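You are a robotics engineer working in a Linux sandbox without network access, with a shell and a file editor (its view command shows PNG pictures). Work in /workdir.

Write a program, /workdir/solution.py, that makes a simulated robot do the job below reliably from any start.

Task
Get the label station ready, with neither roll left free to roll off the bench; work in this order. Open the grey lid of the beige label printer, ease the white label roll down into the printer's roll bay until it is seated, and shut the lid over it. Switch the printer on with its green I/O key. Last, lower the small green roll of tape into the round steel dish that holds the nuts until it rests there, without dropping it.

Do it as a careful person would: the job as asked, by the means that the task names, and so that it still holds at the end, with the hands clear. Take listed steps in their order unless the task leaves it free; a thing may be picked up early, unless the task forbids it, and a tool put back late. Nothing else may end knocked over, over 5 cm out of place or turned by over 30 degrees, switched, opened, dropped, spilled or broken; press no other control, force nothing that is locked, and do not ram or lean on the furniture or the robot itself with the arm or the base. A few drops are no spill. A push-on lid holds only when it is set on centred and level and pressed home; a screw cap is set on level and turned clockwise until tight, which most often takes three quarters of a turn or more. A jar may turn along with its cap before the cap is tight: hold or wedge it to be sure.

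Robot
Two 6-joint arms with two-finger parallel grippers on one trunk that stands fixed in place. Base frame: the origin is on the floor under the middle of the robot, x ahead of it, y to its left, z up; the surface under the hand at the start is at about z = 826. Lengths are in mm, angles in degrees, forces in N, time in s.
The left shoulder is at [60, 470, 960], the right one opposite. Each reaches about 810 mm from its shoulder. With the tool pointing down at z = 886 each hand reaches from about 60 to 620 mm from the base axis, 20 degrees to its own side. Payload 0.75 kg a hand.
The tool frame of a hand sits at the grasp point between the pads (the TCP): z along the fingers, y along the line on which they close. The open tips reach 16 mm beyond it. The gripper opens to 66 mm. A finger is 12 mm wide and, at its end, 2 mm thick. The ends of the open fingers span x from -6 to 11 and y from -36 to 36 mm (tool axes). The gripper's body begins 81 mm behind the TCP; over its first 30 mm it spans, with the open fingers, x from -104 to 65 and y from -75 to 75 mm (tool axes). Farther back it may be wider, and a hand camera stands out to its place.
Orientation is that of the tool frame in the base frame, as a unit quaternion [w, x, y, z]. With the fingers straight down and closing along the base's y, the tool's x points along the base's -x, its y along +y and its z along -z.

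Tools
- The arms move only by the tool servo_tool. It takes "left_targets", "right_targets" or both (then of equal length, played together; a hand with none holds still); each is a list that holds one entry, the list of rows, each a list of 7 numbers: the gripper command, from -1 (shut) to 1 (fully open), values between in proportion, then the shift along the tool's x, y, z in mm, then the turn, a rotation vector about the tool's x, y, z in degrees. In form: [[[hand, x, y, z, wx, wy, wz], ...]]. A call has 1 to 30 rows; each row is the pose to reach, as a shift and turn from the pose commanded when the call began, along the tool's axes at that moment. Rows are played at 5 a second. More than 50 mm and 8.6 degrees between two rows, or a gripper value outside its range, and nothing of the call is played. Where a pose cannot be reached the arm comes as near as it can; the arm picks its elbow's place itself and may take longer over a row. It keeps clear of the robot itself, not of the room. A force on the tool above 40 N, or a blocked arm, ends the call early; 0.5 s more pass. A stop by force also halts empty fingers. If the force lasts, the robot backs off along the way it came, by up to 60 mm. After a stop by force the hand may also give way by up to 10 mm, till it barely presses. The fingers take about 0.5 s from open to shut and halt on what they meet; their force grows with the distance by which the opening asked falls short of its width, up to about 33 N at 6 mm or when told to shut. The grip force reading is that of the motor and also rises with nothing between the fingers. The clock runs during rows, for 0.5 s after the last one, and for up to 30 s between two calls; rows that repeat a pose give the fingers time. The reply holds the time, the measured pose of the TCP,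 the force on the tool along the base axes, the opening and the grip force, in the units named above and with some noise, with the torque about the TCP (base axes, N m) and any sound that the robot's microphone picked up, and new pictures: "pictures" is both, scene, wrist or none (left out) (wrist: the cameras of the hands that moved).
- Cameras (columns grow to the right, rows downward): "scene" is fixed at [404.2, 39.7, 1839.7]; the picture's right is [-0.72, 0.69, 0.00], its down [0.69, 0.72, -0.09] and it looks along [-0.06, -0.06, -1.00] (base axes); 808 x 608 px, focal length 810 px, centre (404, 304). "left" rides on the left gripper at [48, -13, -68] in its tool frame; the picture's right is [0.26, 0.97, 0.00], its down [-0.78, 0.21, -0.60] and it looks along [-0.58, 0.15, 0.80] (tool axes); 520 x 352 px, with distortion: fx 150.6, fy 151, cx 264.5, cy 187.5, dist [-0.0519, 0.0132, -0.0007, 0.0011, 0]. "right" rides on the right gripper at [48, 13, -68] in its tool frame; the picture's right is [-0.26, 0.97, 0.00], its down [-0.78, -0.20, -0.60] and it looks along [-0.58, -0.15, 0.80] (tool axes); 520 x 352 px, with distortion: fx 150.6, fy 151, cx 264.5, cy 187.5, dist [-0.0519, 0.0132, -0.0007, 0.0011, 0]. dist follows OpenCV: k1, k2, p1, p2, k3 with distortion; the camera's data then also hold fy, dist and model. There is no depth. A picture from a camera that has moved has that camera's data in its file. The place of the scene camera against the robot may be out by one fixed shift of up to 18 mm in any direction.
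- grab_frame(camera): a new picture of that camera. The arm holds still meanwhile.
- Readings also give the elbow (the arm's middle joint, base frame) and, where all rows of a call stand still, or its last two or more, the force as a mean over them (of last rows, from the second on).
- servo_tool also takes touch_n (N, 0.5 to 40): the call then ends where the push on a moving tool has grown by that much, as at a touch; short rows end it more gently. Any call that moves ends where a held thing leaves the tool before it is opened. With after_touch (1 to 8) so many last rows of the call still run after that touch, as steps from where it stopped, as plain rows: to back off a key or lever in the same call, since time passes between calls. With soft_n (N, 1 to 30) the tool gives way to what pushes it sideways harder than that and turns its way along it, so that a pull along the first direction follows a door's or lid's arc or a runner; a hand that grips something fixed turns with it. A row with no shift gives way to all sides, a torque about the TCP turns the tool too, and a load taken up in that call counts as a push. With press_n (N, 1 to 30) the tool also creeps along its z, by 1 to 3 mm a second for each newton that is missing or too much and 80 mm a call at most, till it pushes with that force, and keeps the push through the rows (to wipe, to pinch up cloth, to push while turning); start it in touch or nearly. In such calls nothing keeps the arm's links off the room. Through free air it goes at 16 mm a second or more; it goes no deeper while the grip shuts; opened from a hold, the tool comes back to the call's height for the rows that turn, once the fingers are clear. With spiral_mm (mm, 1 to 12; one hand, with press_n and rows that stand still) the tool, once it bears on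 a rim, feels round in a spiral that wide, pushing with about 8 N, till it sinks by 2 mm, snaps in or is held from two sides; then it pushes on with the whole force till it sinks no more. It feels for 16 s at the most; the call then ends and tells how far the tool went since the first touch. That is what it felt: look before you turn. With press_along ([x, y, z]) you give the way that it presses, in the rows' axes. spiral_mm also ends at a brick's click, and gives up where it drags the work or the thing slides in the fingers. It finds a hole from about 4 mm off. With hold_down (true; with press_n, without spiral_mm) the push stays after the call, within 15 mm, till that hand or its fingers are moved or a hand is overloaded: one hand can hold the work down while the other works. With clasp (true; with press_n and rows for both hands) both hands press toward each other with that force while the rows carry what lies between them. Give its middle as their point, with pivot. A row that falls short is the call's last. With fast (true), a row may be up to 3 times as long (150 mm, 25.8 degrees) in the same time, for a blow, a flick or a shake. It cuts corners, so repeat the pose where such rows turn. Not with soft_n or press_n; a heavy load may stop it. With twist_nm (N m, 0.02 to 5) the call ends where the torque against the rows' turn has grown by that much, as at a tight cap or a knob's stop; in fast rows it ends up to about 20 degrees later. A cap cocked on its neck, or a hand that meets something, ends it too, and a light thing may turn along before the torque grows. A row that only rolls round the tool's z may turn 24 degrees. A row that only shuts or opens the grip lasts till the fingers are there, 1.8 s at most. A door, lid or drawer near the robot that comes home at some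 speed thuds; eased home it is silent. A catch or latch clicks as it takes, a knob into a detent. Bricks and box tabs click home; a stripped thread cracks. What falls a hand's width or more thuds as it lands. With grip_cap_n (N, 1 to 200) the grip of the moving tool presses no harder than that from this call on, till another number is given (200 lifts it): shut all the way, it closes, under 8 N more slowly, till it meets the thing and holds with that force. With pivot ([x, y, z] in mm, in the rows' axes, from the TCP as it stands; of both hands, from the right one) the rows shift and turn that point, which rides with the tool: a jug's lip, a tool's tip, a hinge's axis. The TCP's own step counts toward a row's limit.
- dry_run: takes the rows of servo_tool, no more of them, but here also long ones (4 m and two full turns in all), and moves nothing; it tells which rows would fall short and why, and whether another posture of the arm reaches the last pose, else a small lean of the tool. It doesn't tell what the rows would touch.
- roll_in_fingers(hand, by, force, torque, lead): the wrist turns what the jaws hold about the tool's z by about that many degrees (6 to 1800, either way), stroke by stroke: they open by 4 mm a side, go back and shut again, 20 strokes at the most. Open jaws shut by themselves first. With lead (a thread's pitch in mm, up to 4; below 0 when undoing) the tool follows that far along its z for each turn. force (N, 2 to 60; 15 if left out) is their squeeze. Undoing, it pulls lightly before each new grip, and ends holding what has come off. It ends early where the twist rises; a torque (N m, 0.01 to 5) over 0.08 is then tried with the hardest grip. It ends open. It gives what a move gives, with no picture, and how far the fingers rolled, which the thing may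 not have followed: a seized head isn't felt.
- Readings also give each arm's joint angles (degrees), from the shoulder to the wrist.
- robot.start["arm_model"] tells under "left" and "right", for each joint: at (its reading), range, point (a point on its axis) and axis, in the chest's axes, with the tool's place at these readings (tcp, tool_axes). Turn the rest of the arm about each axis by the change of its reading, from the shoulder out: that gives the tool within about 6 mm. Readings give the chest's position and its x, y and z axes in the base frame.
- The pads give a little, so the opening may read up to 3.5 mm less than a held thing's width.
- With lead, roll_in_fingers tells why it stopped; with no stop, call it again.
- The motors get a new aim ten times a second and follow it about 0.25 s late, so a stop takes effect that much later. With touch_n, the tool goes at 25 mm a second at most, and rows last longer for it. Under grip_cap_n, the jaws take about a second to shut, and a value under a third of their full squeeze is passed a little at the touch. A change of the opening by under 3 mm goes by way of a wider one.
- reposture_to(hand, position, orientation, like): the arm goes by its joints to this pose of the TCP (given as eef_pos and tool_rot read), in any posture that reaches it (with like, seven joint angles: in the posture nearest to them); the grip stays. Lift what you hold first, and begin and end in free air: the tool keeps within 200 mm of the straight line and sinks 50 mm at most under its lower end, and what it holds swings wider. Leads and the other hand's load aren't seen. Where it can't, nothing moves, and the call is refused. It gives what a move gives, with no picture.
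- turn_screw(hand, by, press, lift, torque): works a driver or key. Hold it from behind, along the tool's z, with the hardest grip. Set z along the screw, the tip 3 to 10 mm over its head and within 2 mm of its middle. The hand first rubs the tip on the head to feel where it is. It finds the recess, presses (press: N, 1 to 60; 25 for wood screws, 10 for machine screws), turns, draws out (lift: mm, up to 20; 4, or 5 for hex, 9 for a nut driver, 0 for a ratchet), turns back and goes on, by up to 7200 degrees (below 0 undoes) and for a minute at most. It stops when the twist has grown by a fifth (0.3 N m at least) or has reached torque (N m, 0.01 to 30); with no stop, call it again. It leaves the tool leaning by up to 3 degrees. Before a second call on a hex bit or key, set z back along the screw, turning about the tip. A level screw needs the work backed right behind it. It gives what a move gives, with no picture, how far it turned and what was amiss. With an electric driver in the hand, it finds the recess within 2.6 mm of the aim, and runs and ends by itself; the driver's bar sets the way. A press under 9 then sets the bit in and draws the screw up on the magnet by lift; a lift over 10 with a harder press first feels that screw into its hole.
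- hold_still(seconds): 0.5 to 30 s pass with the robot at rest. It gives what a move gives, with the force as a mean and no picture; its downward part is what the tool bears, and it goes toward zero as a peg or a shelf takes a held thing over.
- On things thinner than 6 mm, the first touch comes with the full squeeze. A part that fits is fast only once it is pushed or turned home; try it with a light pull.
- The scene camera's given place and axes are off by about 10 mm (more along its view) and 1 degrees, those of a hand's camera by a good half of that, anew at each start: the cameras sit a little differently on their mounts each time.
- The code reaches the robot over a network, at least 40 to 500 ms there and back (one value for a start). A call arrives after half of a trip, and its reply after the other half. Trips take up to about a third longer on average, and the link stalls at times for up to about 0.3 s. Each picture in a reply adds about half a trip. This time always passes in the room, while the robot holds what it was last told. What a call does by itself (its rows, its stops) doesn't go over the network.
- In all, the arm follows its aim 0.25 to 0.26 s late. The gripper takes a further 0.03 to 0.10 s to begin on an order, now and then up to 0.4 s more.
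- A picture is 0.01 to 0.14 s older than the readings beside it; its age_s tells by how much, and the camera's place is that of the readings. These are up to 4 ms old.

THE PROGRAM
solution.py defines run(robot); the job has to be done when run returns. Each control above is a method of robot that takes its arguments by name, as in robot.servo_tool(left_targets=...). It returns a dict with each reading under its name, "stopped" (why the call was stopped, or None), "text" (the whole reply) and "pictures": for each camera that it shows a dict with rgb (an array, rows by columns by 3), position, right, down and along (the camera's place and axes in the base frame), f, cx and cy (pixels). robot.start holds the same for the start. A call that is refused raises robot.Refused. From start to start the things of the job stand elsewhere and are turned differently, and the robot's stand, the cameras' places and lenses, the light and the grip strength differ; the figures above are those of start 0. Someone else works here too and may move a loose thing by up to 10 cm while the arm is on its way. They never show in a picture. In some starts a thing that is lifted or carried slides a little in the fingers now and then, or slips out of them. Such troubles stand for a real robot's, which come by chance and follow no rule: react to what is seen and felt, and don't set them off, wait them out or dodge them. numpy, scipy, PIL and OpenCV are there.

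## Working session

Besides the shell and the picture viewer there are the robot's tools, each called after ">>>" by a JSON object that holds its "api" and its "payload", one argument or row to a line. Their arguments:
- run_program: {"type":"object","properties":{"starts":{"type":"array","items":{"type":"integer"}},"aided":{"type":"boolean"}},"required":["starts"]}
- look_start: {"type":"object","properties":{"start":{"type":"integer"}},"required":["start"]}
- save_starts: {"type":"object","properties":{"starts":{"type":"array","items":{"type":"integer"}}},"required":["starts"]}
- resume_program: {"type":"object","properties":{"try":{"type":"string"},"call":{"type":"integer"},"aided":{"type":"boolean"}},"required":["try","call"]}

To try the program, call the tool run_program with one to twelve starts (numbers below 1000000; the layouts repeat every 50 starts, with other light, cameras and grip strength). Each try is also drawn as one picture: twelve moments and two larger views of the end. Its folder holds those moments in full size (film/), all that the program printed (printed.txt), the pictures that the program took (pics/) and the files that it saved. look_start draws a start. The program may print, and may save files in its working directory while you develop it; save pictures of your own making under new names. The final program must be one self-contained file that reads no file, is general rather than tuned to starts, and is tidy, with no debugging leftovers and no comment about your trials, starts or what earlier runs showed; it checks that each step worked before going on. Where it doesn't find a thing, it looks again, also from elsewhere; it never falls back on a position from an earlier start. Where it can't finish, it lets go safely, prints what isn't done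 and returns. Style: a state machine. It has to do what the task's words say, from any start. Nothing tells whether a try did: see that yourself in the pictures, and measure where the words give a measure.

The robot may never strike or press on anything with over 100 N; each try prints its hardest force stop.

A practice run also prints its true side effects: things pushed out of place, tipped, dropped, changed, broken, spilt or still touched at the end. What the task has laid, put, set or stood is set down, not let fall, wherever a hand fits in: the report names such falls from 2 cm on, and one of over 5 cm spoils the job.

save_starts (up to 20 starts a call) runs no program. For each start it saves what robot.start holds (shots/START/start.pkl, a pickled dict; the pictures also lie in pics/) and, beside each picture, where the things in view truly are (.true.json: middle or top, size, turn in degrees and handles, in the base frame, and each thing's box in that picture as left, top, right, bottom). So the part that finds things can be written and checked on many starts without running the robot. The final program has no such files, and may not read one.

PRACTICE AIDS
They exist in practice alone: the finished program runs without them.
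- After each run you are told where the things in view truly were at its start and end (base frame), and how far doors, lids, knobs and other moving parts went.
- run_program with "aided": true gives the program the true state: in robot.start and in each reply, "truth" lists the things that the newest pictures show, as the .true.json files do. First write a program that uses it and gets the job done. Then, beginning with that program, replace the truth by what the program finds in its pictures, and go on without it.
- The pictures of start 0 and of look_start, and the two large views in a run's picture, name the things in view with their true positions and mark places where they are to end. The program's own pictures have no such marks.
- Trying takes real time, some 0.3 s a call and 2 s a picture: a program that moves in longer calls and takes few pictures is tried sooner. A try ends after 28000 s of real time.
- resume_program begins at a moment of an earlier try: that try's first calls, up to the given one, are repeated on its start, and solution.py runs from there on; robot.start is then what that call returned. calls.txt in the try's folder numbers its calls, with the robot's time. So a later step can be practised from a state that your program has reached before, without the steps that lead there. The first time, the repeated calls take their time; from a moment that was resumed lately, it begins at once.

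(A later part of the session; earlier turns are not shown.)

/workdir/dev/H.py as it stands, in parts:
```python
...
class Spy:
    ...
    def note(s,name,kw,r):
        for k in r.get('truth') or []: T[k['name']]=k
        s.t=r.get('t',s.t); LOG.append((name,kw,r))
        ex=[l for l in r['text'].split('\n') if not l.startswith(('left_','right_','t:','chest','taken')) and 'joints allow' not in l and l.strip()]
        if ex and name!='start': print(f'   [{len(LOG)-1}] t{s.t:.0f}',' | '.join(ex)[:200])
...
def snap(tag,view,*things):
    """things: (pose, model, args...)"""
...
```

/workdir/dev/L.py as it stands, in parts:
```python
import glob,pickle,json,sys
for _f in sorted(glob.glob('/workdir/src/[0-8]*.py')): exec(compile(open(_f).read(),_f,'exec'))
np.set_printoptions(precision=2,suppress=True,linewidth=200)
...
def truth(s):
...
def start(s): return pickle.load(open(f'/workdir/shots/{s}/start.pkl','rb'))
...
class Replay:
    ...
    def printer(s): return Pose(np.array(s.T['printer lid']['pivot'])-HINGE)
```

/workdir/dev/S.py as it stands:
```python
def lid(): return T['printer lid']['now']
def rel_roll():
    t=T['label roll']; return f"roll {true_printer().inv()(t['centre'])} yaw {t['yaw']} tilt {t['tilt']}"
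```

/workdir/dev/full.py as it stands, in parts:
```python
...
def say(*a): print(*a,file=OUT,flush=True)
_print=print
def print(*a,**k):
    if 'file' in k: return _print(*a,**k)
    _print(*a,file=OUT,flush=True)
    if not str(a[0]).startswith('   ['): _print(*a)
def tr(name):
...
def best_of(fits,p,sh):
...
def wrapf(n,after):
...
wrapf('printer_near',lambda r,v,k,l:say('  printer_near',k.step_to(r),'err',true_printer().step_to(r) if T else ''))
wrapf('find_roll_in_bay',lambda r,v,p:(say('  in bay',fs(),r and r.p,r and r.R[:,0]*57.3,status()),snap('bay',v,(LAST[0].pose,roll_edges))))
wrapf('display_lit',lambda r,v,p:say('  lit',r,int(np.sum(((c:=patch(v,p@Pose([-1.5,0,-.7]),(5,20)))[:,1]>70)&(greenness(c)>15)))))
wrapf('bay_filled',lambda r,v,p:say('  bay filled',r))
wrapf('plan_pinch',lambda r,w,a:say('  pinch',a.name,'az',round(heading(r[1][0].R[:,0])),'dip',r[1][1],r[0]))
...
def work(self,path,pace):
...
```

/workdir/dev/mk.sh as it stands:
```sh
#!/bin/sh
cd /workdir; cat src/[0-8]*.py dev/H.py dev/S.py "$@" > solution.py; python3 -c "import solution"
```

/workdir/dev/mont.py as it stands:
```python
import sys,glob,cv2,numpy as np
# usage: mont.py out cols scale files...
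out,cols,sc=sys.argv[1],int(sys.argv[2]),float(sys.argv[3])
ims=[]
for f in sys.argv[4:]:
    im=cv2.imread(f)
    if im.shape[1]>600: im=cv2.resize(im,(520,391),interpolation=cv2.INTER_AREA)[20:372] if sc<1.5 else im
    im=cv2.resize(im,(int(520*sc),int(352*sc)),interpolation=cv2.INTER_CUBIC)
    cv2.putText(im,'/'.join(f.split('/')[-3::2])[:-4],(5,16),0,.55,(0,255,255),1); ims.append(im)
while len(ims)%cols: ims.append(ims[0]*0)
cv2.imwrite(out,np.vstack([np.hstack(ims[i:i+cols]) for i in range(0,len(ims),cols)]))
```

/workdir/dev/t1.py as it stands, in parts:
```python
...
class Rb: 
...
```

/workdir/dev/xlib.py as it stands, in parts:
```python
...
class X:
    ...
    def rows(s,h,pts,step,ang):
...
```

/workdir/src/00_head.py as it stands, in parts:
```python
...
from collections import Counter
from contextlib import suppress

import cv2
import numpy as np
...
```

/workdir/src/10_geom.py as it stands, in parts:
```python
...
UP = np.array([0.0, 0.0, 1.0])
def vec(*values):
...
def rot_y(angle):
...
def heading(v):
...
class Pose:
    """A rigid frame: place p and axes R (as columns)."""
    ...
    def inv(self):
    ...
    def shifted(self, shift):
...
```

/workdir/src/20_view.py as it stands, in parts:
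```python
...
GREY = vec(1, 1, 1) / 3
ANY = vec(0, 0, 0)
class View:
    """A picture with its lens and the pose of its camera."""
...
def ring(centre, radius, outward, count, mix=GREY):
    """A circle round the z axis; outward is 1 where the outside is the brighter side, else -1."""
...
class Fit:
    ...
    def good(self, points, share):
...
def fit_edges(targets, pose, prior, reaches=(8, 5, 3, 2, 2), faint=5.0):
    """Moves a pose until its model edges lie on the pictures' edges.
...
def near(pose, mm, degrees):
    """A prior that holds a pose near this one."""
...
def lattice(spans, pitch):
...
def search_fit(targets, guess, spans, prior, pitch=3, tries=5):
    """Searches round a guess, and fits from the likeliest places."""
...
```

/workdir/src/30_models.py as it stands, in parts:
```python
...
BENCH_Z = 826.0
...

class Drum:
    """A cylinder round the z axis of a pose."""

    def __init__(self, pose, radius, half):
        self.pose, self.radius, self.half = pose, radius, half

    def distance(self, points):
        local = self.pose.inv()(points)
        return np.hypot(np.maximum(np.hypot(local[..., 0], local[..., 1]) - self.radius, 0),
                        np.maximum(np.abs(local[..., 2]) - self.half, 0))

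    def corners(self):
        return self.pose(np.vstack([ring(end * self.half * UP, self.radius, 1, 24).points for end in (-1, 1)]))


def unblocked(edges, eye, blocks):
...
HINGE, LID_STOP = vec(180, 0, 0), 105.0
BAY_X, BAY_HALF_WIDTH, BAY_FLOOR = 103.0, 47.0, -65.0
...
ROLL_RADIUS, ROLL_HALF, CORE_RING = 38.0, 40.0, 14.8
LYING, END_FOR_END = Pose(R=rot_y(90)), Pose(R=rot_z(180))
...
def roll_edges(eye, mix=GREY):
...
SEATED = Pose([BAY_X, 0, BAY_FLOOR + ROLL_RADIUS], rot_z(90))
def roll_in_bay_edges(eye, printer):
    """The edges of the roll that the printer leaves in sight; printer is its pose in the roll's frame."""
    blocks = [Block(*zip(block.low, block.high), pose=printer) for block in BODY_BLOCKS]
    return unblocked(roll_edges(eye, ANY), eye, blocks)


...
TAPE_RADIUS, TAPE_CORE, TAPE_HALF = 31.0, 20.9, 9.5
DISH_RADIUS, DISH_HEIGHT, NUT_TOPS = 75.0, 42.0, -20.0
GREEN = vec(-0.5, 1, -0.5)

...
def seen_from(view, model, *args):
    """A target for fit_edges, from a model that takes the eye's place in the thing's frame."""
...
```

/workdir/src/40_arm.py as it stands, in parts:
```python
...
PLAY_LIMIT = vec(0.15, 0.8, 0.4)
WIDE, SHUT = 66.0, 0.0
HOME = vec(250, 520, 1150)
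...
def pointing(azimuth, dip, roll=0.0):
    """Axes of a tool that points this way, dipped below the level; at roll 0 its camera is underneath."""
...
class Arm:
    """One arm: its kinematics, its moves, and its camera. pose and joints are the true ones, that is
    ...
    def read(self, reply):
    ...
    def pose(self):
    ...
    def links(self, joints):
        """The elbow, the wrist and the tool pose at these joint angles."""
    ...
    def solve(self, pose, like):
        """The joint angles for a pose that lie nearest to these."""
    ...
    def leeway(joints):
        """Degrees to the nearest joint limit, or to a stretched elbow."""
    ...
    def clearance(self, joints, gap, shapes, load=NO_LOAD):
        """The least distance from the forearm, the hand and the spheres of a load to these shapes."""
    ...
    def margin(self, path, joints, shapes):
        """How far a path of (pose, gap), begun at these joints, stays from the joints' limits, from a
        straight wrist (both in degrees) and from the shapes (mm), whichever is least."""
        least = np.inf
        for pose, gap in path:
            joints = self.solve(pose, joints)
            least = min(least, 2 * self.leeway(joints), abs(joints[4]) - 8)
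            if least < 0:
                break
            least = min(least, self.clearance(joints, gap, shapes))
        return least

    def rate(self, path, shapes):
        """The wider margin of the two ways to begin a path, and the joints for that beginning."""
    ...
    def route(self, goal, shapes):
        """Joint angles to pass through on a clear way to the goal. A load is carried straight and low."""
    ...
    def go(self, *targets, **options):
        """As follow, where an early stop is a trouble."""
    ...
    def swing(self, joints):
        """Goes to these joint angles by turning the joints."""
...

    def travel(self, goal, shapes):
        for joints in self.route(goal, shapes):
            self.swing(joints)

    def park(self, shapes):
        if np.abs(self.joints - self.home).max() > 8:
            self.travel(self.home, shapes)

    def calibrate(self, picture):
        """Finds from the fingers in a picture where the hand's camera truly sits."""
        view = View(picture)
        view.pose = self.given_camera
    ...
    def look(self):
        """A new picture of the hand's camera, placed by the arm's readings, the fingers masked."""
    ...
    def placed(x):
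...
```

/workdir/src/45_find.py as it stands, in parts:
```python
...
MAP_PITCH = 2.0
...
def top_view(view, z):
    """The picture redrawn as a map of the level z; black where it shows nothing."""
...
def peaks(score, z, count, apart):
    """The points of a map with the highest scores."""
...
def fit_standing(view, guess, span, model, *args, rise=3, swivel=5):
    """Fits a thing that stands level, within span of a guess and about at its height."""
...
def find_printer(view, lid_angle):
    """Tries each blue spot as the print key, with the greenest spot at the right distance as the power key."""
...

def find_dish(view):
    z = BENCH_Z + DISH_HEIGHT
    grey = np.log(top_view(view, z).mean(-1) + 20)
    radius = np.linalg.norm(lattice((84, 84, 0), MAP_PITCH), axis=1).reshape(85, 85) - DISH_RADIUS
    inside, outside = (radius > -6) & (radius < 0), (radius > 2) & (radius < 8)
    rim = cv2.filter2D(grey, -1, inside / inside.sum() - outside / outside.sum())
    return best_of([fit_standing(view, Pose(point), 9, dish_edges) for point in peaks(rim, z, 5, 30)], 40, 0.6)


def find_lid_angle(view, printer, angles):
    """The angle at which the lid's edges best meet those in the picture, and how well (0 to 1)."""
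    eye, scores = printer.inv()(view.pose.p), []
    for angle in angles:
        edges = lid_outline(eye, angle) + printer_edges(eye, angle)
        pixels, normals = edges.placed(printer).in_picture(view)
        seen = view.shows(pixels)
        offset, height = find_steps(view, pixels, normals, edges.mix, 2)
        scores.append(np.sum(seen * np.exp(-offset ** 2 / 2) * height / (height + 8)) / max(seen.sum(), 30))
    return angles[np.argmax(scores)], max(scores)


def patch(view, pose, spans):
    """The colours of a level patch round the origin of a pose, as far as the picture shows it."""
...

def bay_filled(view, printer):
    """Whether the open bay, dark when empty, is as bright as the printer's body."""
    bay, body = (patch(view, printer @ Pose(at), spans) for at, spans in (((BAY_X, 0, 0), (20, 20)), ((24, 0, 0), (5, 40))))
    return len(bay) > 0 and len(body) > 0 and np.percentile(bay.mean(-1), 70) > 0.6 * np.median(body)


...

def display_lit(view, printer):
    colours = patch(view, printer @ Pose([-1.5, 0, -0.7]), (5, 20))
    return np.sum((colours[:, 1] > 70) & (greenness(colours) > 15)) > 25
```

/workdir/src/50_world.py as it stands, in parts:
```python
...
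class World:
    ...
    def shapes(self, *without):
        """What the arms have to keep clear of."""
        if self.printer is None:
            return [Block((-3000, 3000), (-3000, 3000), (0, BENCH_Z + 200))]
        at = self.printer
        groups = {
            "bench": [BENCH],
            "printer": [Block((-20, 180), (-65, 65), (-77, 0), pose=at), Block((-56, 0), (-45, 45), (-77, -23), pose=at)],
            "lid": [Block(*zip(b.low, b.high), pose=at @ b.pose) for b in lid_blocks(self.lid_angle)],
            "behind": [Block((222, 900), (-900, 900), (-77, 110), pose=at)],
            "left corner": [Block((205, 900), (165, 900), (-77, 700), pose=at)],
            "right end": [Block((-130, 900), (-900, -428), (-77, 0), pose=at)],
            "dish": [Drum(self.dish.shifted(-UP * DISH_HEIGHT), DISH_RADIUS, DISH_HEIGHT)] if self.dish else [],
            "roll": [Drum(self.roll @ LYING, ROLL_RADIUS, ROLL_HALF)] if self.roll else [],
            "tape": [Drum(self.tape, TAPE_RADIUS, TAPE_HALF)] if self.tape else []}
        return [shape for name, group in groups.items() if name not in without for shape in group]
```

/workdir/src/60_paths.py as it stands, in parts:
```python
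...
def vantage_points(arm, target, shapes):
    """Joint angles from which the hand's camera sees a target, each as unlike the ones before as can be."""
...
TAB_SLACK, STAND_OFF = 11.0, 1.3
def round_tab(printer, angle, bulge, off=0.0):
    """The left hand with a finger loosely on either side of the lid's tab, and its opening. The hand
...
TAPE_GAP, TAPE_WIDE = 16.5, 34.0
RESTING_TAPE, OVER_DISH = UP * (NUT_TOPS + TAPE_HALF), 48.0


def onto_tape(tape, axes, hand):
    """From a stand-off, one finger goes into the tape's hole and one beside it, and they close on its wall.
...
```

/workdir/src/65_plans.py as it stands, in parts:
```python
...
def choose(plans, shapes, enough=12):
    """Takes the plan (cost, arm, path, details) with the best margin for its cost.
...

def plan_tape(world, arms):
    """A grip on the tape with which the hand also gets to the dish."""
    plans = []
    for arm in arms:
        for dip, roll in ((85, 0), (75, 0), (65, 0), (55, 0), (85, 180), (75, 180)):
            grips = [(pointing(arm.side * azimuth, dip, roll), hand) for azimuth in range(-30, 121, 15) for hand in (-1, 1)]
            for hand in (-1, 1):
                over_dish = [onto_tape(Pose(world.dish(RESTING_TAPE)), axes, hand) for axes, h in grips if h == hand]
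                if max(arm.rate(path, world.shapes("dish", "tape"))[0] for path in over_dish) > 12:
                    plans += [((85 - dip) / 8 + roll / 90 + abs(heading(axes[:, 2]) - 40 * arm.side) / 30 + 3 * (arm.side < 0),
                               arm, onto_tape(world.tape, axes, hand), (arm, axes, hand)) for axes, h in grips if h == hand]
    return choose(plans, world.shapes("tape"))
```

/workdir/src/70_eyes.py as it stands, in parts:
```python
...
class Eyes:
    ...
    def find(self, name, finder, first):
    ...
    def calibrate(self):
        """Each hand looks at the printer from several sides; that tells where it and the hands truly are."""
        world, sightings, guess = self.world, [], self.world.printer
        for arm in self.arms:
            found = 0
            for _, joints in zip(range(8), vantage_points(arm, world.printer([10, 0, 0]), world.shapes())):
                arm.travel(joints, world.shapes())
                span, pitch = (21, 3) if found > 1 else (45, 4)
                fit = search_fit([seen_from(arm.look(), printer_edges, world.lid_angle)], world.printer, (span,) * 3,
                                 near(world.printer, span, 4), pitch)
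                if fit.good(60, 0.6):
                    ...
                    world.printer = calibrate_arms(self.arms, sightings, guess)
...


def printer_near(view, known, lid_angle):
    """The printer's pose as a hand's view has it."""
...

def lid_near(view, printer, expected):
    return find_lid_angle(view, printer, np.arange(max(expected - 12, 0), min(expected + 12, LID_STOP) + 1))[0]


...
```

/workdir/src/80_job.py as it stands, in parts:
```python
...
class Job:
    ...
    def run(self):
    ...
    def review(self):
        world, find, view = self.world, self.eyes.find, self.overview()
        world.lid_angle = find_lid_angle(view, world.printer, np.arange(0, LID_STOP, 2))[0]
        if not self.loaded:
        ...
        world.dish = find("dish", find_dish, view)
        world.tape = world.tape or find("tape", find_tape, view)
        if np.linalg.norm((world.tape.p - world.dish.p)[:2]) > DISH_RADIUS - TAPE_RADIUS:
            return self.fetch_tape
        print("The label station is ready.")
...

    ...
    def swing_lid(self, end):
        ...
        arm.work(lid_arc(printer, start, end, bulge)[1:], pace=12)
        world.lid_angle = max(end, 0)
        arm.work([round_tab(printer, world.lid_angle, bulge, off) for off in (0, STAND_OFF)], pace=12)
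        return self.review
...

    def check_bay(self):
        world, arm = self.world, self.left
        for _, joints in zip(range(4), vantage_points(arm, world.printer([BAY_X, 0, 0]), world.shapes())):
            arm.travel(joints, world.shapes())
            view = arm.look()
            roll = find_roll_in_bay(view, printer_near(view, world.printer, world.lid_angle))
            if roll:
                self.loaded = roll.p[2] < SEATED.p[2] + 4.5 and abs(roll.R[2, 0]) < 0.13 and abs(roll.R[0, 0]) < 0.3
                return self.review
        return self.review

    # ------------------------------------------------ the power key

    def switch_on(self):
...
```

View /workdir/dev/c.jpg

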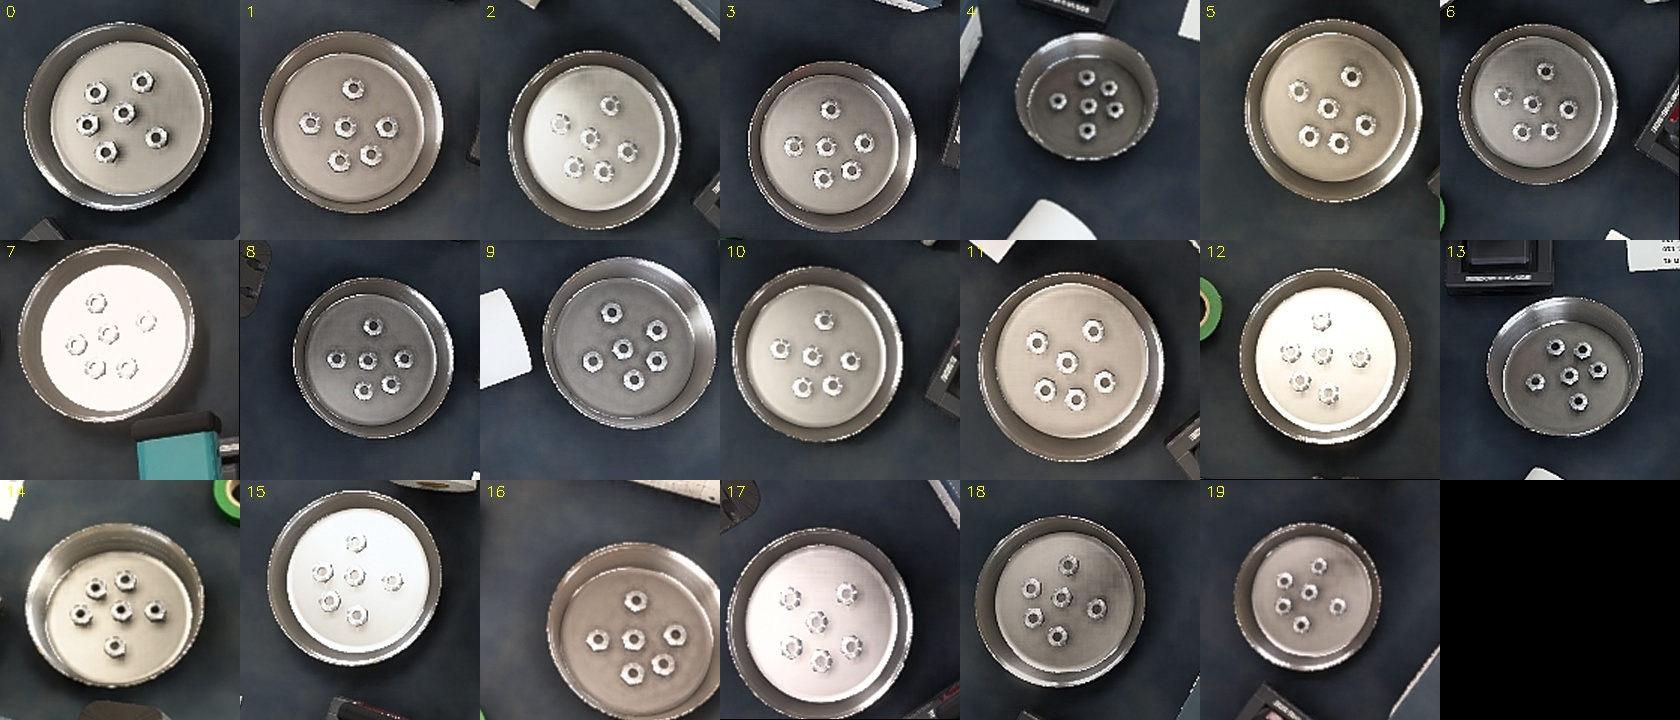

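```bash
cd /workdir; cat > dev/t10.py <<'EOF'
exec(open('dev/L.py').read())
views=[(s,View(start(s)['pictures']['scene']),truth(s)['parts dish']['top']) for s in range(20)]
for run in('017_start4','017_start0'):
    L=pickle.load(open(f'runs/{run}/log.pkl','rb')); rs=[r for n,kw,r in L if kw.get('camera')=='scene']
    views+=[(run,View(r['pictures']['scene']),truth(int(run.split('start')[1]))['parts dish']['top']) for r in (rs[0],rs[-1])]
V=[]
for s,v,p in views:
    k=s if isinstance(s,int) else int(s.split('start')[1]); TP=Pose(np.array(truth(k)['printer lid']['pivot'])-HINGE)
    P=find_printer(v,0) or fit_standing(v,TP,30,printer_edges,92,rise=12).pose
    v.pose=TP@P.inv()@v.pose; V.append((s,v,p))
pickle.dump([(s,v.__dict__,p) for s,v,p in V],open('dev/dishv.pkl','wb'))
for rad in (73,74,75,76):
  for name,mix in dict(grey=GREY,any=ANY).items():
    def dish_edges(eye): return ring(vec(0,0,0),rad,-1,72,mix)
    g=lambda p:Pose(vec(*p)+28*UP)
    fs=[fit_edges([seen_from(v,dish_edges)],g(p),near(g(p),vec(9,9,3),.4),(4,3,2,2)) for s,v,p in V]
    print(rad,name,[f.fitting for f in fs],np.round(np.mean([f.pose.p-g(p).p for f,(s,v,p) in zip(fs,V)],0),1))
EOF
python3 dev/t10.py
```

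```text
73 grey [38, 35, 28, 30, 26, 30, 29, 30, 29, 33, 29, 35, 29, 37, 44, 29, 34, 29, 29, 35, 26, 29, 38, 42] [-0.3 -0.5  0.6]
73 any [43, 43, 56, 55, 59, 57, 54, 53, 59, 44, 45, 54, 57, 52, 53, 62, 47, 50, 53, 57, 59, 51, 52, 49] [-0.3 -0.2  1.1]
74 grey [70, 44, 41, 38, 32, 63, 47, 38, 42, 72, 39, 66, 39, 50, 72, 40, 32, 37, 42, 59, 33, 30, 69, 68] [-0.5  0.4  4.3]
74 any [70, 46, 53, 42, 51, 63, 48, 52, 43, 72, 47, 64, 39, 50, 72, 51, 37, 53, 53, 59, 50, 46, 69, 68] [-0.6  0.5  4.6]
75 grey [72, 72, 72, 72, 38, 72, 72, 72, 71, 72, 72, 72, 72, 72, 72, 72, 72, 72, 72, 72, 38, 39, 72, 72] [0.  0.  3.3]
75 any [72, 72, 72, 72, 42, 72, 72, 72, 71, 72, 72, 72, 72, 72, 72, 72, 72, 72, 72, 72, 41, 55, 72, 72] [-0.1  0.   3.4]
76 grey [71, 71, 72, 72, 72, 71, 72, 72, 71, 72, 72, 72, 71, 72, 72, 72, 72, 72, 72, 71, 72, 69, 72, 72] [ 0.5 -0.4 -2.9]
76 any [71, 71, 72, 72, 72, 71, 72, 72, 71, 72, 72, 72, 71, 72, 72, 72, 72, 72, 72, 71, 72, 69, 72, 72] [ 0.5 -0.4 -2.9]
```

```bash
cd /workdir; python3 dev/mont.py dev/c.jpg 2 1.6 runs/017_start4/v*_bay.jpg runs/017_start0/v*_bay.jpg runs/017_start4/v05[56]*_held.jpg runs/017_start4/v06*_held.jpg; ls runs/017_start4/v*
```

```text
runs/017_start4/v046_roll.jpg
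runs/017_start4/v050_roll.jpg
runs/017_start4/v056_held.jpg
runs/017_start4/v062_held.jpg
runs/017_start4/v071_bay.jpg
```

View /workdir/dev/c.jpg

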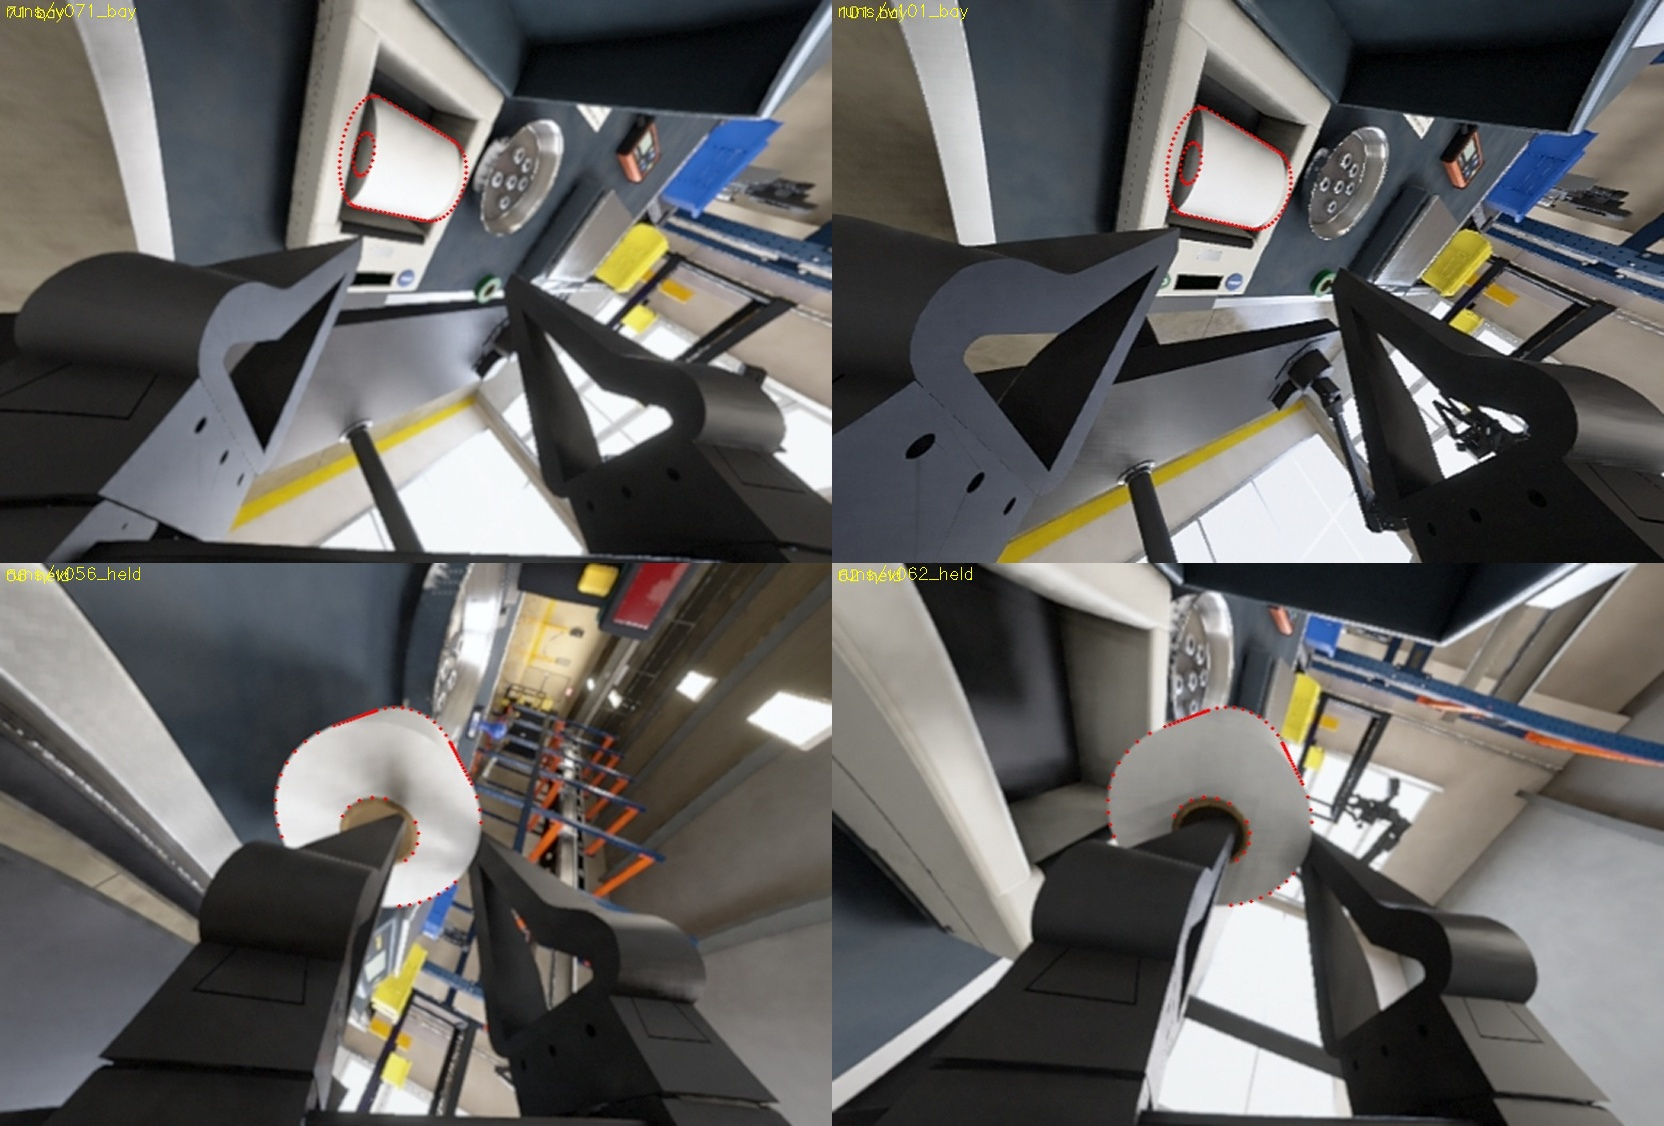

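```bash
cd /workdir; cat > dev/ed.py <<'EOF'
def sub(f,old,new,count=1):
    p='/workdir/src/'+f+'.py'; s=open(p).read()
    assert old in s, (f,old[:60]); open(p,'w').write(s.replace(old,new) if count==0 else s.replace(old,new,count))
def cut(f,a,b,new):
    p='/workdir/src/'+f+'.py'; s=open(p).read(); i=s.index(a); j=len(s) if b is None else s.index(b,i)
    open(p,'w').write(s[:i]+new+s[j:])
EOF
python3 - <<'EOF'
exec(open('/workdir/dev/ed.py').read())
sub('00_head','from contextlib import suppress\n','from contextlib import suppress\nfrom itertools import groupby, islice\n')
sub('30_models','DISH_RADIUS, DISH_HEIGHT, NUT_TOPS = 75.0','DISH_RADIUS, DISH_HEIGHT, NUT_TOPS = 75.5')
cut('30_models','class Drum:','    def corners','''class Drum:
    """A cylinder round the z axis of a pose; hollow if it has a bore."""

    def __init__(self, pose, radius, half, bore=0.0):
        self.pose, self.radius, self.half, self.bore = pose, radius, half, bore

    def distance(self, points):
        local = self.pose.inv()(points)
        across = np.hypot(local[..., 0], local[..., 1])
        return np.hypot(across - across.clip(self.bore, self.radius), np.maximum(np.abs(local[..., 2]) - self.half, 0))

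''')
sub('30_models','''    return unblocked(roll_edges(eye, ANY), eye, blocks)''','''    near_rim = ring(np.sign(eye[0]) * ROLL_HALF * UP, ROLL_RADIUS, 1, 48, ANY).placed(LYING)
    return unblocked(roll_edges(eye, ANY) + near_rim, eye, blocks)''')
sub('50_world','''            "dish": [Drum(self.dish.shifted(-UP * DISH_HEIGHT), DISH_RADIUS, DISH_HEIGHT)] if self.dish else [],
''','''            "dish": [Drum(self.dish.shifted(-UP * DISH_HEIGHT), DISH_RADIUS, DISH_HEIGHT)] if self.dish else [],
            "dish rim": [Drum(self.dish.shifted(-8 * UP), DISH_RADIUS, 8, DISH_RADIUS - 4)] if self.dish else [],
''')
cut('45_find','def find_dish','def find_lid_angle','''def find_dish(view):
    z = BENCH_Z + DISH_HEIGHT
    grey = np.log(top_view(view, z).mean(-1) + 20)
    radius = np.linalg.norm(lattice((84, 84, 0), MAP_PITCH), axis=1).reshape(85, 85) - DISH_RADIUS
    inside, outside = (radius > -6) & (radius < 0), (radius > 2) & (radius < 8)
    rim = cv2.filter2D(grey, -1, inside / inside.sum() - outside / outside.sum())
    guesses = [Pose(point + shift) for point in peaks(rim, z, 4, 30) for shift in lattice((4, 4, 0), 4)]
    return best_of([fit_edges([seen_from(view, dish_edges)], guess, near(guess, vec(9, 9, 4), 0.4), (5, 3, 2, 2))
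                    for guess in guesses], 40, 0.65)


''')
cut('45_find','def bay_filled','def display_lit','''def as_bright_as_panel(view, printer, centre, spans):
    """Whether a patch of the printer's top is about as bright as the body in front of the keys."""
    part, panel = (patch(view, printer @ Pose(at), size) for at, size in ((centre, spans), (vec(-14, 0, -1), (1, 50))))
    return len(part) > 0 and len(panel) > 0 and np.median(part) > 0.68 * np.median(panel)


def lid_raised(view, printer):
    """Whether the light walls of the bay show, which a lowered lid covers."""
    return all(as_bright_as_panel(view, printer, vec(100, y, -1), (35, 2)) for y in (-54, 54))


def bay_filled(view, printer):
    return as_bright_as_panel(view, printer, vec(BAY_X, 0, 5), (15, 20))


def find_roll_in_bay(views, printer):
    """The pose, in the printer's frame, of a roll that lies more or less across the bay."""
    targets = [(view, lambda pose, eye=view.pose.p: roll_in_bay_edges(pose.inv()(eye), pose.inv() @ printer)) for view in views]
    guesses = [printer @ SEATED.shifted(abs(tilt) * 0.7 * UP) @ Pose(R=rot_y(tilt)) for tilt in (0, -15, 15, -30, 30)]
    fits = [search_fit(targets, guess, (15, 9, 6), near(guess, 10, vec(6, 1, 6)), tries=2) for guess in guesses]
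    roll = best_of(fits, 50, 0.5)
    return roll and printer.inv() @ roll


def tape_in_dish(view, dish):
    return fit_standing(view, Pose(dish(RESTING_TAPE)), 39, tape_edges, rise=6).good(30, 0.5)


''')
sub('60_paths',"RESTING_TAPE, OVER_DISH = UP * (NUT_TOPS + TAPE_HALF), 48.0\n","OVER_DISH = 48.0\n")
sub('30_models',"GREEN = vec(-0.5","RESTING_TAPE = UP * (NUT_TOPS + TAPE_HALF)\nGREEN = vec(-0.5")
sub('40_arm','''            least = min(least, 2 * self.leeway(joints), abs(joints[4]) - 8)''','''            least = min(least, 2 * self.leeway(joints), abs(joints[4]) - 8, 0.7 * (joints[2] - STRETCHED))''')
sub('40_arm','''        straight wrist (both in degrees) and''','''        straight wrist or elbow (in degrees) and''')
sub('40_arm','''WIDE, SHUT = 66.0''','''# With the elbow straighter than this, the joints' friction alone reads as a force near the arm's limit.
STRETCHED = 47.0
WIDE, SHUT = 66.0''')
sub('40_arm','''    def travel(self, goal, shapes):
        for joints in self.route(goal, shapes):
            self.swing(joints)
''','''    def travel(self, goal, shapes):
        """Goes round the shapes to these joint angles; gently where it bears a load or reaches far out."""
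        for end in self.route(goal, shapes):
            way = np.linspace(self.joints, end, int(np.abs(end - self.joints).max() / 3) + 2)[1:]
            for gentle, part in groupby(way, lambda q: abs(q[4]) > 15 and (self.holding or q[2] < STRETCHED + 28)):
                part = list(part)
                if gentle and self.joints[4] * np.sign(part[0][4]) > 10:
                    self.go(*(self.links(q)[2] for q in part), pace=20)
                else:
                    self.swing(part[-1])
''')
sub('70_eyes','for _, joints in zip(range(8), vantage_points(arm, world.printer([10, 0, 0]), world.shapes())):','for joints in islice(vantage_points(arm, world.printer([10, 0, 0]), world.shapes()), 8):')
sub('70_eyes','''def lid_near(view''','''def lid_from_above(view, printer, known):
    """The lid's angle in the scene camera's view; the known one as long as the view agrees with it."""
    angles = np.arange(40, LID_STOP, 2) if lid_raised(view, printer) else np.arange(0, 40, 2)
    angle, score = find_lid_angle(view, printer, angles)
    if angles[0] <= known <= angles[-1] + 2 and find_lid_angle(view, printer, known + vec(-4, -2, 0).clip(-known))[1] > score - 0.03:
        return known
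    return angle


def lid_near(view''')
cut('80_job','    def check_bay','    # ------------------------------------------------ the power','''    def check_bay(self):
        world, arm, views = self.world, self.left, []
        for joints in islice(vantage_points(arm, world.printer([BAY_X, 0, 0]), world.shapes()), 4):
            arm.travel(joints, world.shapes())
            views.append(arm.look())
            views[-1].pose = world.printer @ printer_near(views[-1], world.printer, world.lid_angle).inv() @ views[-1].pose
            roll = find_roll_in_bay(views, world.printer) if len(views) > 1 else None
            if roll:
                self.loaded = roll.p[2] < SEATED.p[2] + 4.5 and abs(roll.R[2, 0]) < 0.13 and abs(roll.R[0, 0]) < 0.3
                break
        return self.review

''')
sub('80_job','''find_lid_angle(view, world.printer, np.arange(0, LID_STOP, 2))[0]''','''lid_from_above(view, world.printer, world.lid_angle)''')
sub('80_job','''        world.tape = world.tape or find("tape", find_tape, view)
        if np.linalg.norm((world.tape.p - world.dish.p)[:2]) > DISH_RADIUS - TAPE_RADIUS:
            return''','''        if not tape_in_dish(view, world.dish):
            world.tape = world.tape or find("tape", find_tape, view)
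            return''')
sub('80_job','world.lid_angle = max(end, 0)\n        arm.work([round_tab(printer, world.lid_angle, bulge, off) for off in (0, STAND_OFF)], pace=12)','arm.work([round_tab(printer, max(end, 0), bulge, off) for off in (0, STAND_OFF)], pace=12)\n        world.lid_angle = max(end - 2, 0)')
EOF
sed -i "s/not l.startswith(('left_','right_','t:','chest','taken'))/not l.startswith(('left_','right_','t:','chest','taken','stops so far'))/" dev/H.py
python3 - <<'EOF'
p='/workdir/dev/full.py'; s=open(p).read()
s=s.replace("snap('bay',v,(LAST[0].pose,roll_edges))))","[snap(f'bay{i}',x,(LAST[0].pose,roll_edges)) for i,x in enumerate(v)]))")
s=s.replace("wrapf('bay_filled',lambda r,v,p:say('  bay filled',r))","wrapf('as_bright_as_panel',lambda r,v,p,c,sp:say('  bright',c,round(float(np.median(patch(v,p@Pose(c),sp))/np.median(patch(v,p@Pose([-14,0,-1]),(1,50)))),2)))\nwrapf('tape_in_dish',lambda r,v,d:say('  tape in dish',r))")
s=s.replace("if not str(a[0]).startswith('   ['): _print(*a)","if not str(a[0]).startswith('   ['): _print(str(a[0])[:110])")
open(p,'w').write(s)
EOF
cat > dev/t10.py <<'EOF'
exec(open('dev/L.py').read())
import time
t=time.time(); o=[]
for s,d,p in pickle.load(open('dev/dishv.pkl','rb')):
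    v=View.__new__(View); v.__dict__=d; r=find_dish(v); o.append(None if r is None else round(float(np.linalg.norm((r.p-p)[:2]))))
print(o,(time.time()-t)/24)
EOF
python3 dev/t10.py; python3 dev/t8.py | cut -c1-150; dev/mk.sh dev/full.py
```

```text
[0, 1, 0, 1, 3, 1, 1, 0, 1, 2, 1, 1, 0, 1, 0, 1, 1, 0, 1, 1, 3, 5, 0, 0] 0.6537927488485972
0 key az -40 dip 65 [50. 17. 90. -5. 48. 13.] | right az 45 dip 65 -1 [ 28. -11. 131.  12.  37. -25.] 0 [ 33.  29.  79.   7.  47. -15.] 0.3
1 key az -40 dip 65 [ 52.  -8. 122.  -8.  41.  17.] | right az 45 dip 75 -1 [ 56.   1. 114.  -4.  50.  14.] 0 [50. 34. 69. -1. 63.  5.] 0.5
2 key az -40 dip 65 [ 51.   5. 108.  -7.  43.  14.] | right az 45 dip 75 -1 [ 36.  -4. 120.   3.  49. -11.] 0 [42. 33. 69.  1. 62. -3.] 0.4
3 key az -40 dip 65 [ 51.   5. 108.  -7.  43.  14.] | right az 45 dip 75 -1 [ 31.  10. 103.   4.  53. -16.] 0 [42. 33. 69.  1. 62. -3.] 0.4
4 key az -40 dip 65 [ 52.  -8. 122.  -8.  41.  17.] | right az 45 dip 75 -1 [ 63.  -7. 124.  -6.  49.  22.] 0 [50. 34. 69. -1. 63.  5.] 0.5
5 key az -40 dip 65 [ 51.   5. 108.  -7.  43.  14.] | right az 45 dip 75 -1 [ 50.  -7. 124.  -2.  48.   6.] 0 [42. 33. 69.  1. 62. -3.] 0.4
6 key az -40 dip 65 [ 45.  -2. 116.  -3.  41.   7.] | right az 45 dip 65 -1 [ 34.   9. 107.   7.  40. -15.] 0 [46. 34. 70. -1. 50.  1.] 0.3
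7 key az -40 dip 65 [50. 17. 90. -5. 48. 13.] | right az 45 dip 65 -1 [ 19.  15.  99.  15.  45. -35.] 0 [ 33.  29.  79.   7.  47. -15.] 0.3
8 key az -40 dip 65 [ 45.  -2. 116.  -3.  41.   7.] | the hand cannot get there
9 key az -40 dip 65 [55. 12. 98. -9. 46. 20.] | right az 45 dip 85 -1 [ 35.  -7. 123.   1.  59. -11.] 15 [ 37.  33.  69.   2.  74. -23.] 0.6
10 key az -40 dip 65 [ 45.  11. 100.  -3.  45.   7.] | right az 45 dip 65 -1 [ 36.  -8. 128.   6.  36. -13.] 0 [38. 35. 69.  4. 51. -9.] 0.2
11 key az -40 dip 65 [ 45.  11. 100.  -3.  45.   7.] | right az 45 dip 65 -1 [ 41.  -4. 124.   3.  36.  -6.] 0 [38. 35. 69.  4. 51. -9.] 0.2
12 key az -40 dip 65 [ 39.   5. 108.   0.  43.  -1.] | the hand cannot get there
13 key az -40 dip 65 [ 52.  -8. 122.  -8.  41.  17.] | right az 45 dip 75 -1 [ 49.  -2. 118.  -2.  49.   5.] 0 [50. 34. 69. -1. 63.  5.] 0.4
14 key az -40 dip 65 [ 51.   5. 108.  -7.  43.  14.] | right az 45 dip 75 -1 [ 31.   5. 109.   4.  51. -16.] 0 [42. 33. 69.  1. 62. -3.] 0.4
15 key az -40 dip 65 [55. 12. 98. -9. 46. 20.] | right az 60 dip 85 -1 [ 20.  19.  89.   3.  69. -42.] 0 [ 37.  33.  69.   2.  74. -23.] 0.5
16 key az -40 dip 65 [ 39.   5. 108.   0.  43.  -1.] | the hand cannot get there
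17 key az -40 dip 65 [ 57.  -0. 114. -11.  43.  24.] | right az 45 dip 85 -1 [ 59.   2. 112.  -1.  61.  15.] 15 [ 45.  32.  71.   1.  73. -15.] 0.6
18 key az -40 dip 65 [55. 12. 98. -9. 46. 20.] | right az 60 dip 85 1 [ 18.  23.  83.   4.  71. 137.] 0 [ 37.  32.  71.   2.  73. 157.] 0.4
19 key az -40 dip 65 [ 45.  11. 100.  -3.  45.   7.] | right az 15 dip 65 -1 [ 32.   5. 113. -11.  39.  24.] 15 [40. 36. 67. -6. 53. 13.] 0.2
```

```bash
cd /workdir; python3 - <<'EOF'
exec(open('/workdir/dev/ed.py').read())
cut('65_plans','def plan_tape',None,'''def plan_tape(world, arms):
    """A grip on the tape with which the hand also gets down into the dish."""
    plans, resting = [], Pose(world.dish(RESTING_TAPE))
    for arm, dip, hand in product(arms, range(85, 45, -5), (-1, 1)):
        grips = [pointing(arm.side * azimuth, dip) for azimuth in range(-30, 121, 15)]
        at_dish = max(arm.rate(onto_tape(resting, axes, hand)[1:], world.shapes("dish", "tape"))[0] for axes in grips)
        cost = (85 - dip) / 8 + max(12 - at_dish, 0) + 3 * (arm.side < 0)
        plans += [(cost + abs(heading(axes[:, 2]) - 40 * arm.side) / 30, arm, onto_tape(world.tape, axes, hand), (arm, axes, hand))
                  for axes in grips if at_dish > 3]
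    return choose(plans, world.shapes("tape"))
''')
sub('00_head','groupby, islice','groupby, islice, product')
EOF
cat > dev/t11.py <<'EOF'
__name__='x'
exec(open('dev/t1.py').read())
for s in (8,12,16):
    rb=Rb(s); L,R=arms=[Arm(rb,'left'),Arm(rb,'right')]; w=world(s); w.roll=None; print(s,w.dish.p)
    for dip in range(75,45,-5):
      for hand in (-1,1):
        o=[]
        for az in range(0,91,15):
            path=onto_tape(Pose(w.dish(RESTING_TAPE)),pointing(az,dip),hand)[1:]
            m,q=R.rate(path,w.shapes('dish','tape')); q=R.solve(path[-1][0],q); o.append(f"{q[2]:.0f}/{R.clearance(q,34,w.shapes('dish','tape')):.0f}")
        print(dip,hand,o)
EOF
python3 dev/t11.py;  python3 dev/t8.py | cut -c1-150 | sed -n '9p;13p;17p'
```

```text
8 [490. -60. 868.]
75 -1 ['42/-9', '50/-1', '56/11', '60/14', '62/14', '62/14', '60/14']
75 1 ['60/-9', '62/-12', '61/-11', '59/-5', '55/5', '49/-6', '40/-14']
70 -1 ['50/4', '58/11', '64/13', '68/13', '69/13', '68/13', '65/13']
70 1 ['66/4', '68/-0', '69/-0', '67/4', '63/11', '57/-3', '48/-14']
65 -1 ['56/12', '65/12', '71/12', '74/12', '75/12', '74/12', '70/12']
65 1 ['71/12', '74/12', '75/11', '74/12', '70/12', '64/-1', '54/-14']
60 -1 ['61/10', '71/10', '77/10', '80/10', '81/10', '79/10', '74/10']
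60 1 ['75/10', '80/10', '81/10', '80/10', '76/10', '69/1', '59/-14']
55 -1 ['66/8', '76/8', '82/8', '86/8', '86/8', '84/8', '78/8']
55 1 ['79/8', '84/8', '86/8', '85/8', '81/8', '74/3', '64/-14']
50 -1 ['70/6', '80/6', '87/6', '91/6', '91/6', '88/6', '81/6']
50 1 ['82/6', '89/6', '91/6', '90/6', '86/6', '79/5', '68/-14']
12 [540. -60. 868.]
75 -1 ['11/-1', '18/-1', '33/11', '39/14', '42/14', '41/14', '37/14']
75 1 ['40/-9', '42/-12', '41/-11', '36/-5', '27/5', '11/-0', '11/2']
70 -1 ['19/4', '38/11', '47/13', '51/13', '52/13', '50/13', '45/13']
70 1 ['49/4', '52/-0', '52/-0', '49/4', '42/11', '30/-3', '11/-7']
65 -1 ['36/12', '49/12', '56/12', '60/12', '61/12', '58/12', '52/12']
65 1 ['56/12', '60/12', '61/11', '58/12', '52/12', '42/-1', '18/-14']
60 -1 ['45/10', '57/10', '64/10', '68/10', '68/10', '64/10', '57/10']
60 1 ['62/10', '67/10', '68/10', '66/10', '60/10', '50/1', '33/-14']
55 -1 ['52/8', '63/8', '71/8', '74/8', '74/8', '70/8', '62/8']
55 1 ['67/8', '72/8', '74/8', '72/8', '67/8', '57/3', '41/-14']
50 -1 ['57/6', '69/6', '76/6', '80/6', '79/6', '74/6', '66/6']
50 1 ['71/6', '78/6', '80/6', '78/6', '72/6', '62/5', '47/-14']
16 [540. -60. 868.]
75 -1 ['11/-1', '18/-1', '33/11', '39/14', '42/14', '41/14', '37/14']
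75 1 ['40/-9', '42/-12', '41/-11', '36/-5', '27/5', '11/-0', '11/2']
70 -1 ['19/4', '38/11', '47/13', '51/13', '52/13', '50/13', '45/13']
70 1 ['49/4', '52/-0', '52/-0', '49/4', '42/11', '30/-3', '11/-7']
65 -1 ['36/12', '49/12', '56/12', '60/12', '61/12', '58/12', '52/12']
65 1 ['56/12', '60/12', '61/11', '58/12', '52/12', '42/-1', '18/-14']
60 -1 ['45/10', '57/10', '64/10', '68/10', '68/10', '64/10', '57/10']
60 1 ['62/10', '67/10', '68/10', '66/10', '60/10', '50/1', '33/-14']
55 -1 ['52/8', '63/8', '71/8', '74/8', '74/8', '70/8', '62/8']
55 1 ['67/8', '72/8', '74/8', '72/8', '67/8', '57/3', '41/-14']
50 -1 ['57/6', '69/6', '76/6', '80/6', '79/6', '74/6', '66/6']
50 1 ['71/6', '78/6', '80/6', '78/6', '72/6', '62/5', '47/-14']
8 key az -40 dip 65 [ 45.  -2. 116.  -3.  41.   7.] | right az 0 dip 55 -1 [ 37.  22.  92. -31.  42.  56.] 0 [ 54.  41.  62. -33.  59.  67.] 0.5
12 key az -40 dip 65 [ 39.   5. 108.   0.  43.  -1.] | right az 45 dip 60 -1 [ 30.  21.  90.  12.  40. -22.] 0 [42. 39. 64.  2. 47. -4.] 0.4
16 key az -40 dip 65 [ 39.   5. 108.   0.  43.  -1.] | right az 45 dip 60 -1 [ 41.   6. 113.   4.  31.  -6.] 0 [42. 39. 64.  2. 47. -4.] 0.4
```

```bash
cd /workdir
dev/mk.sh dev/full.py
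```

```text
(no output)
```

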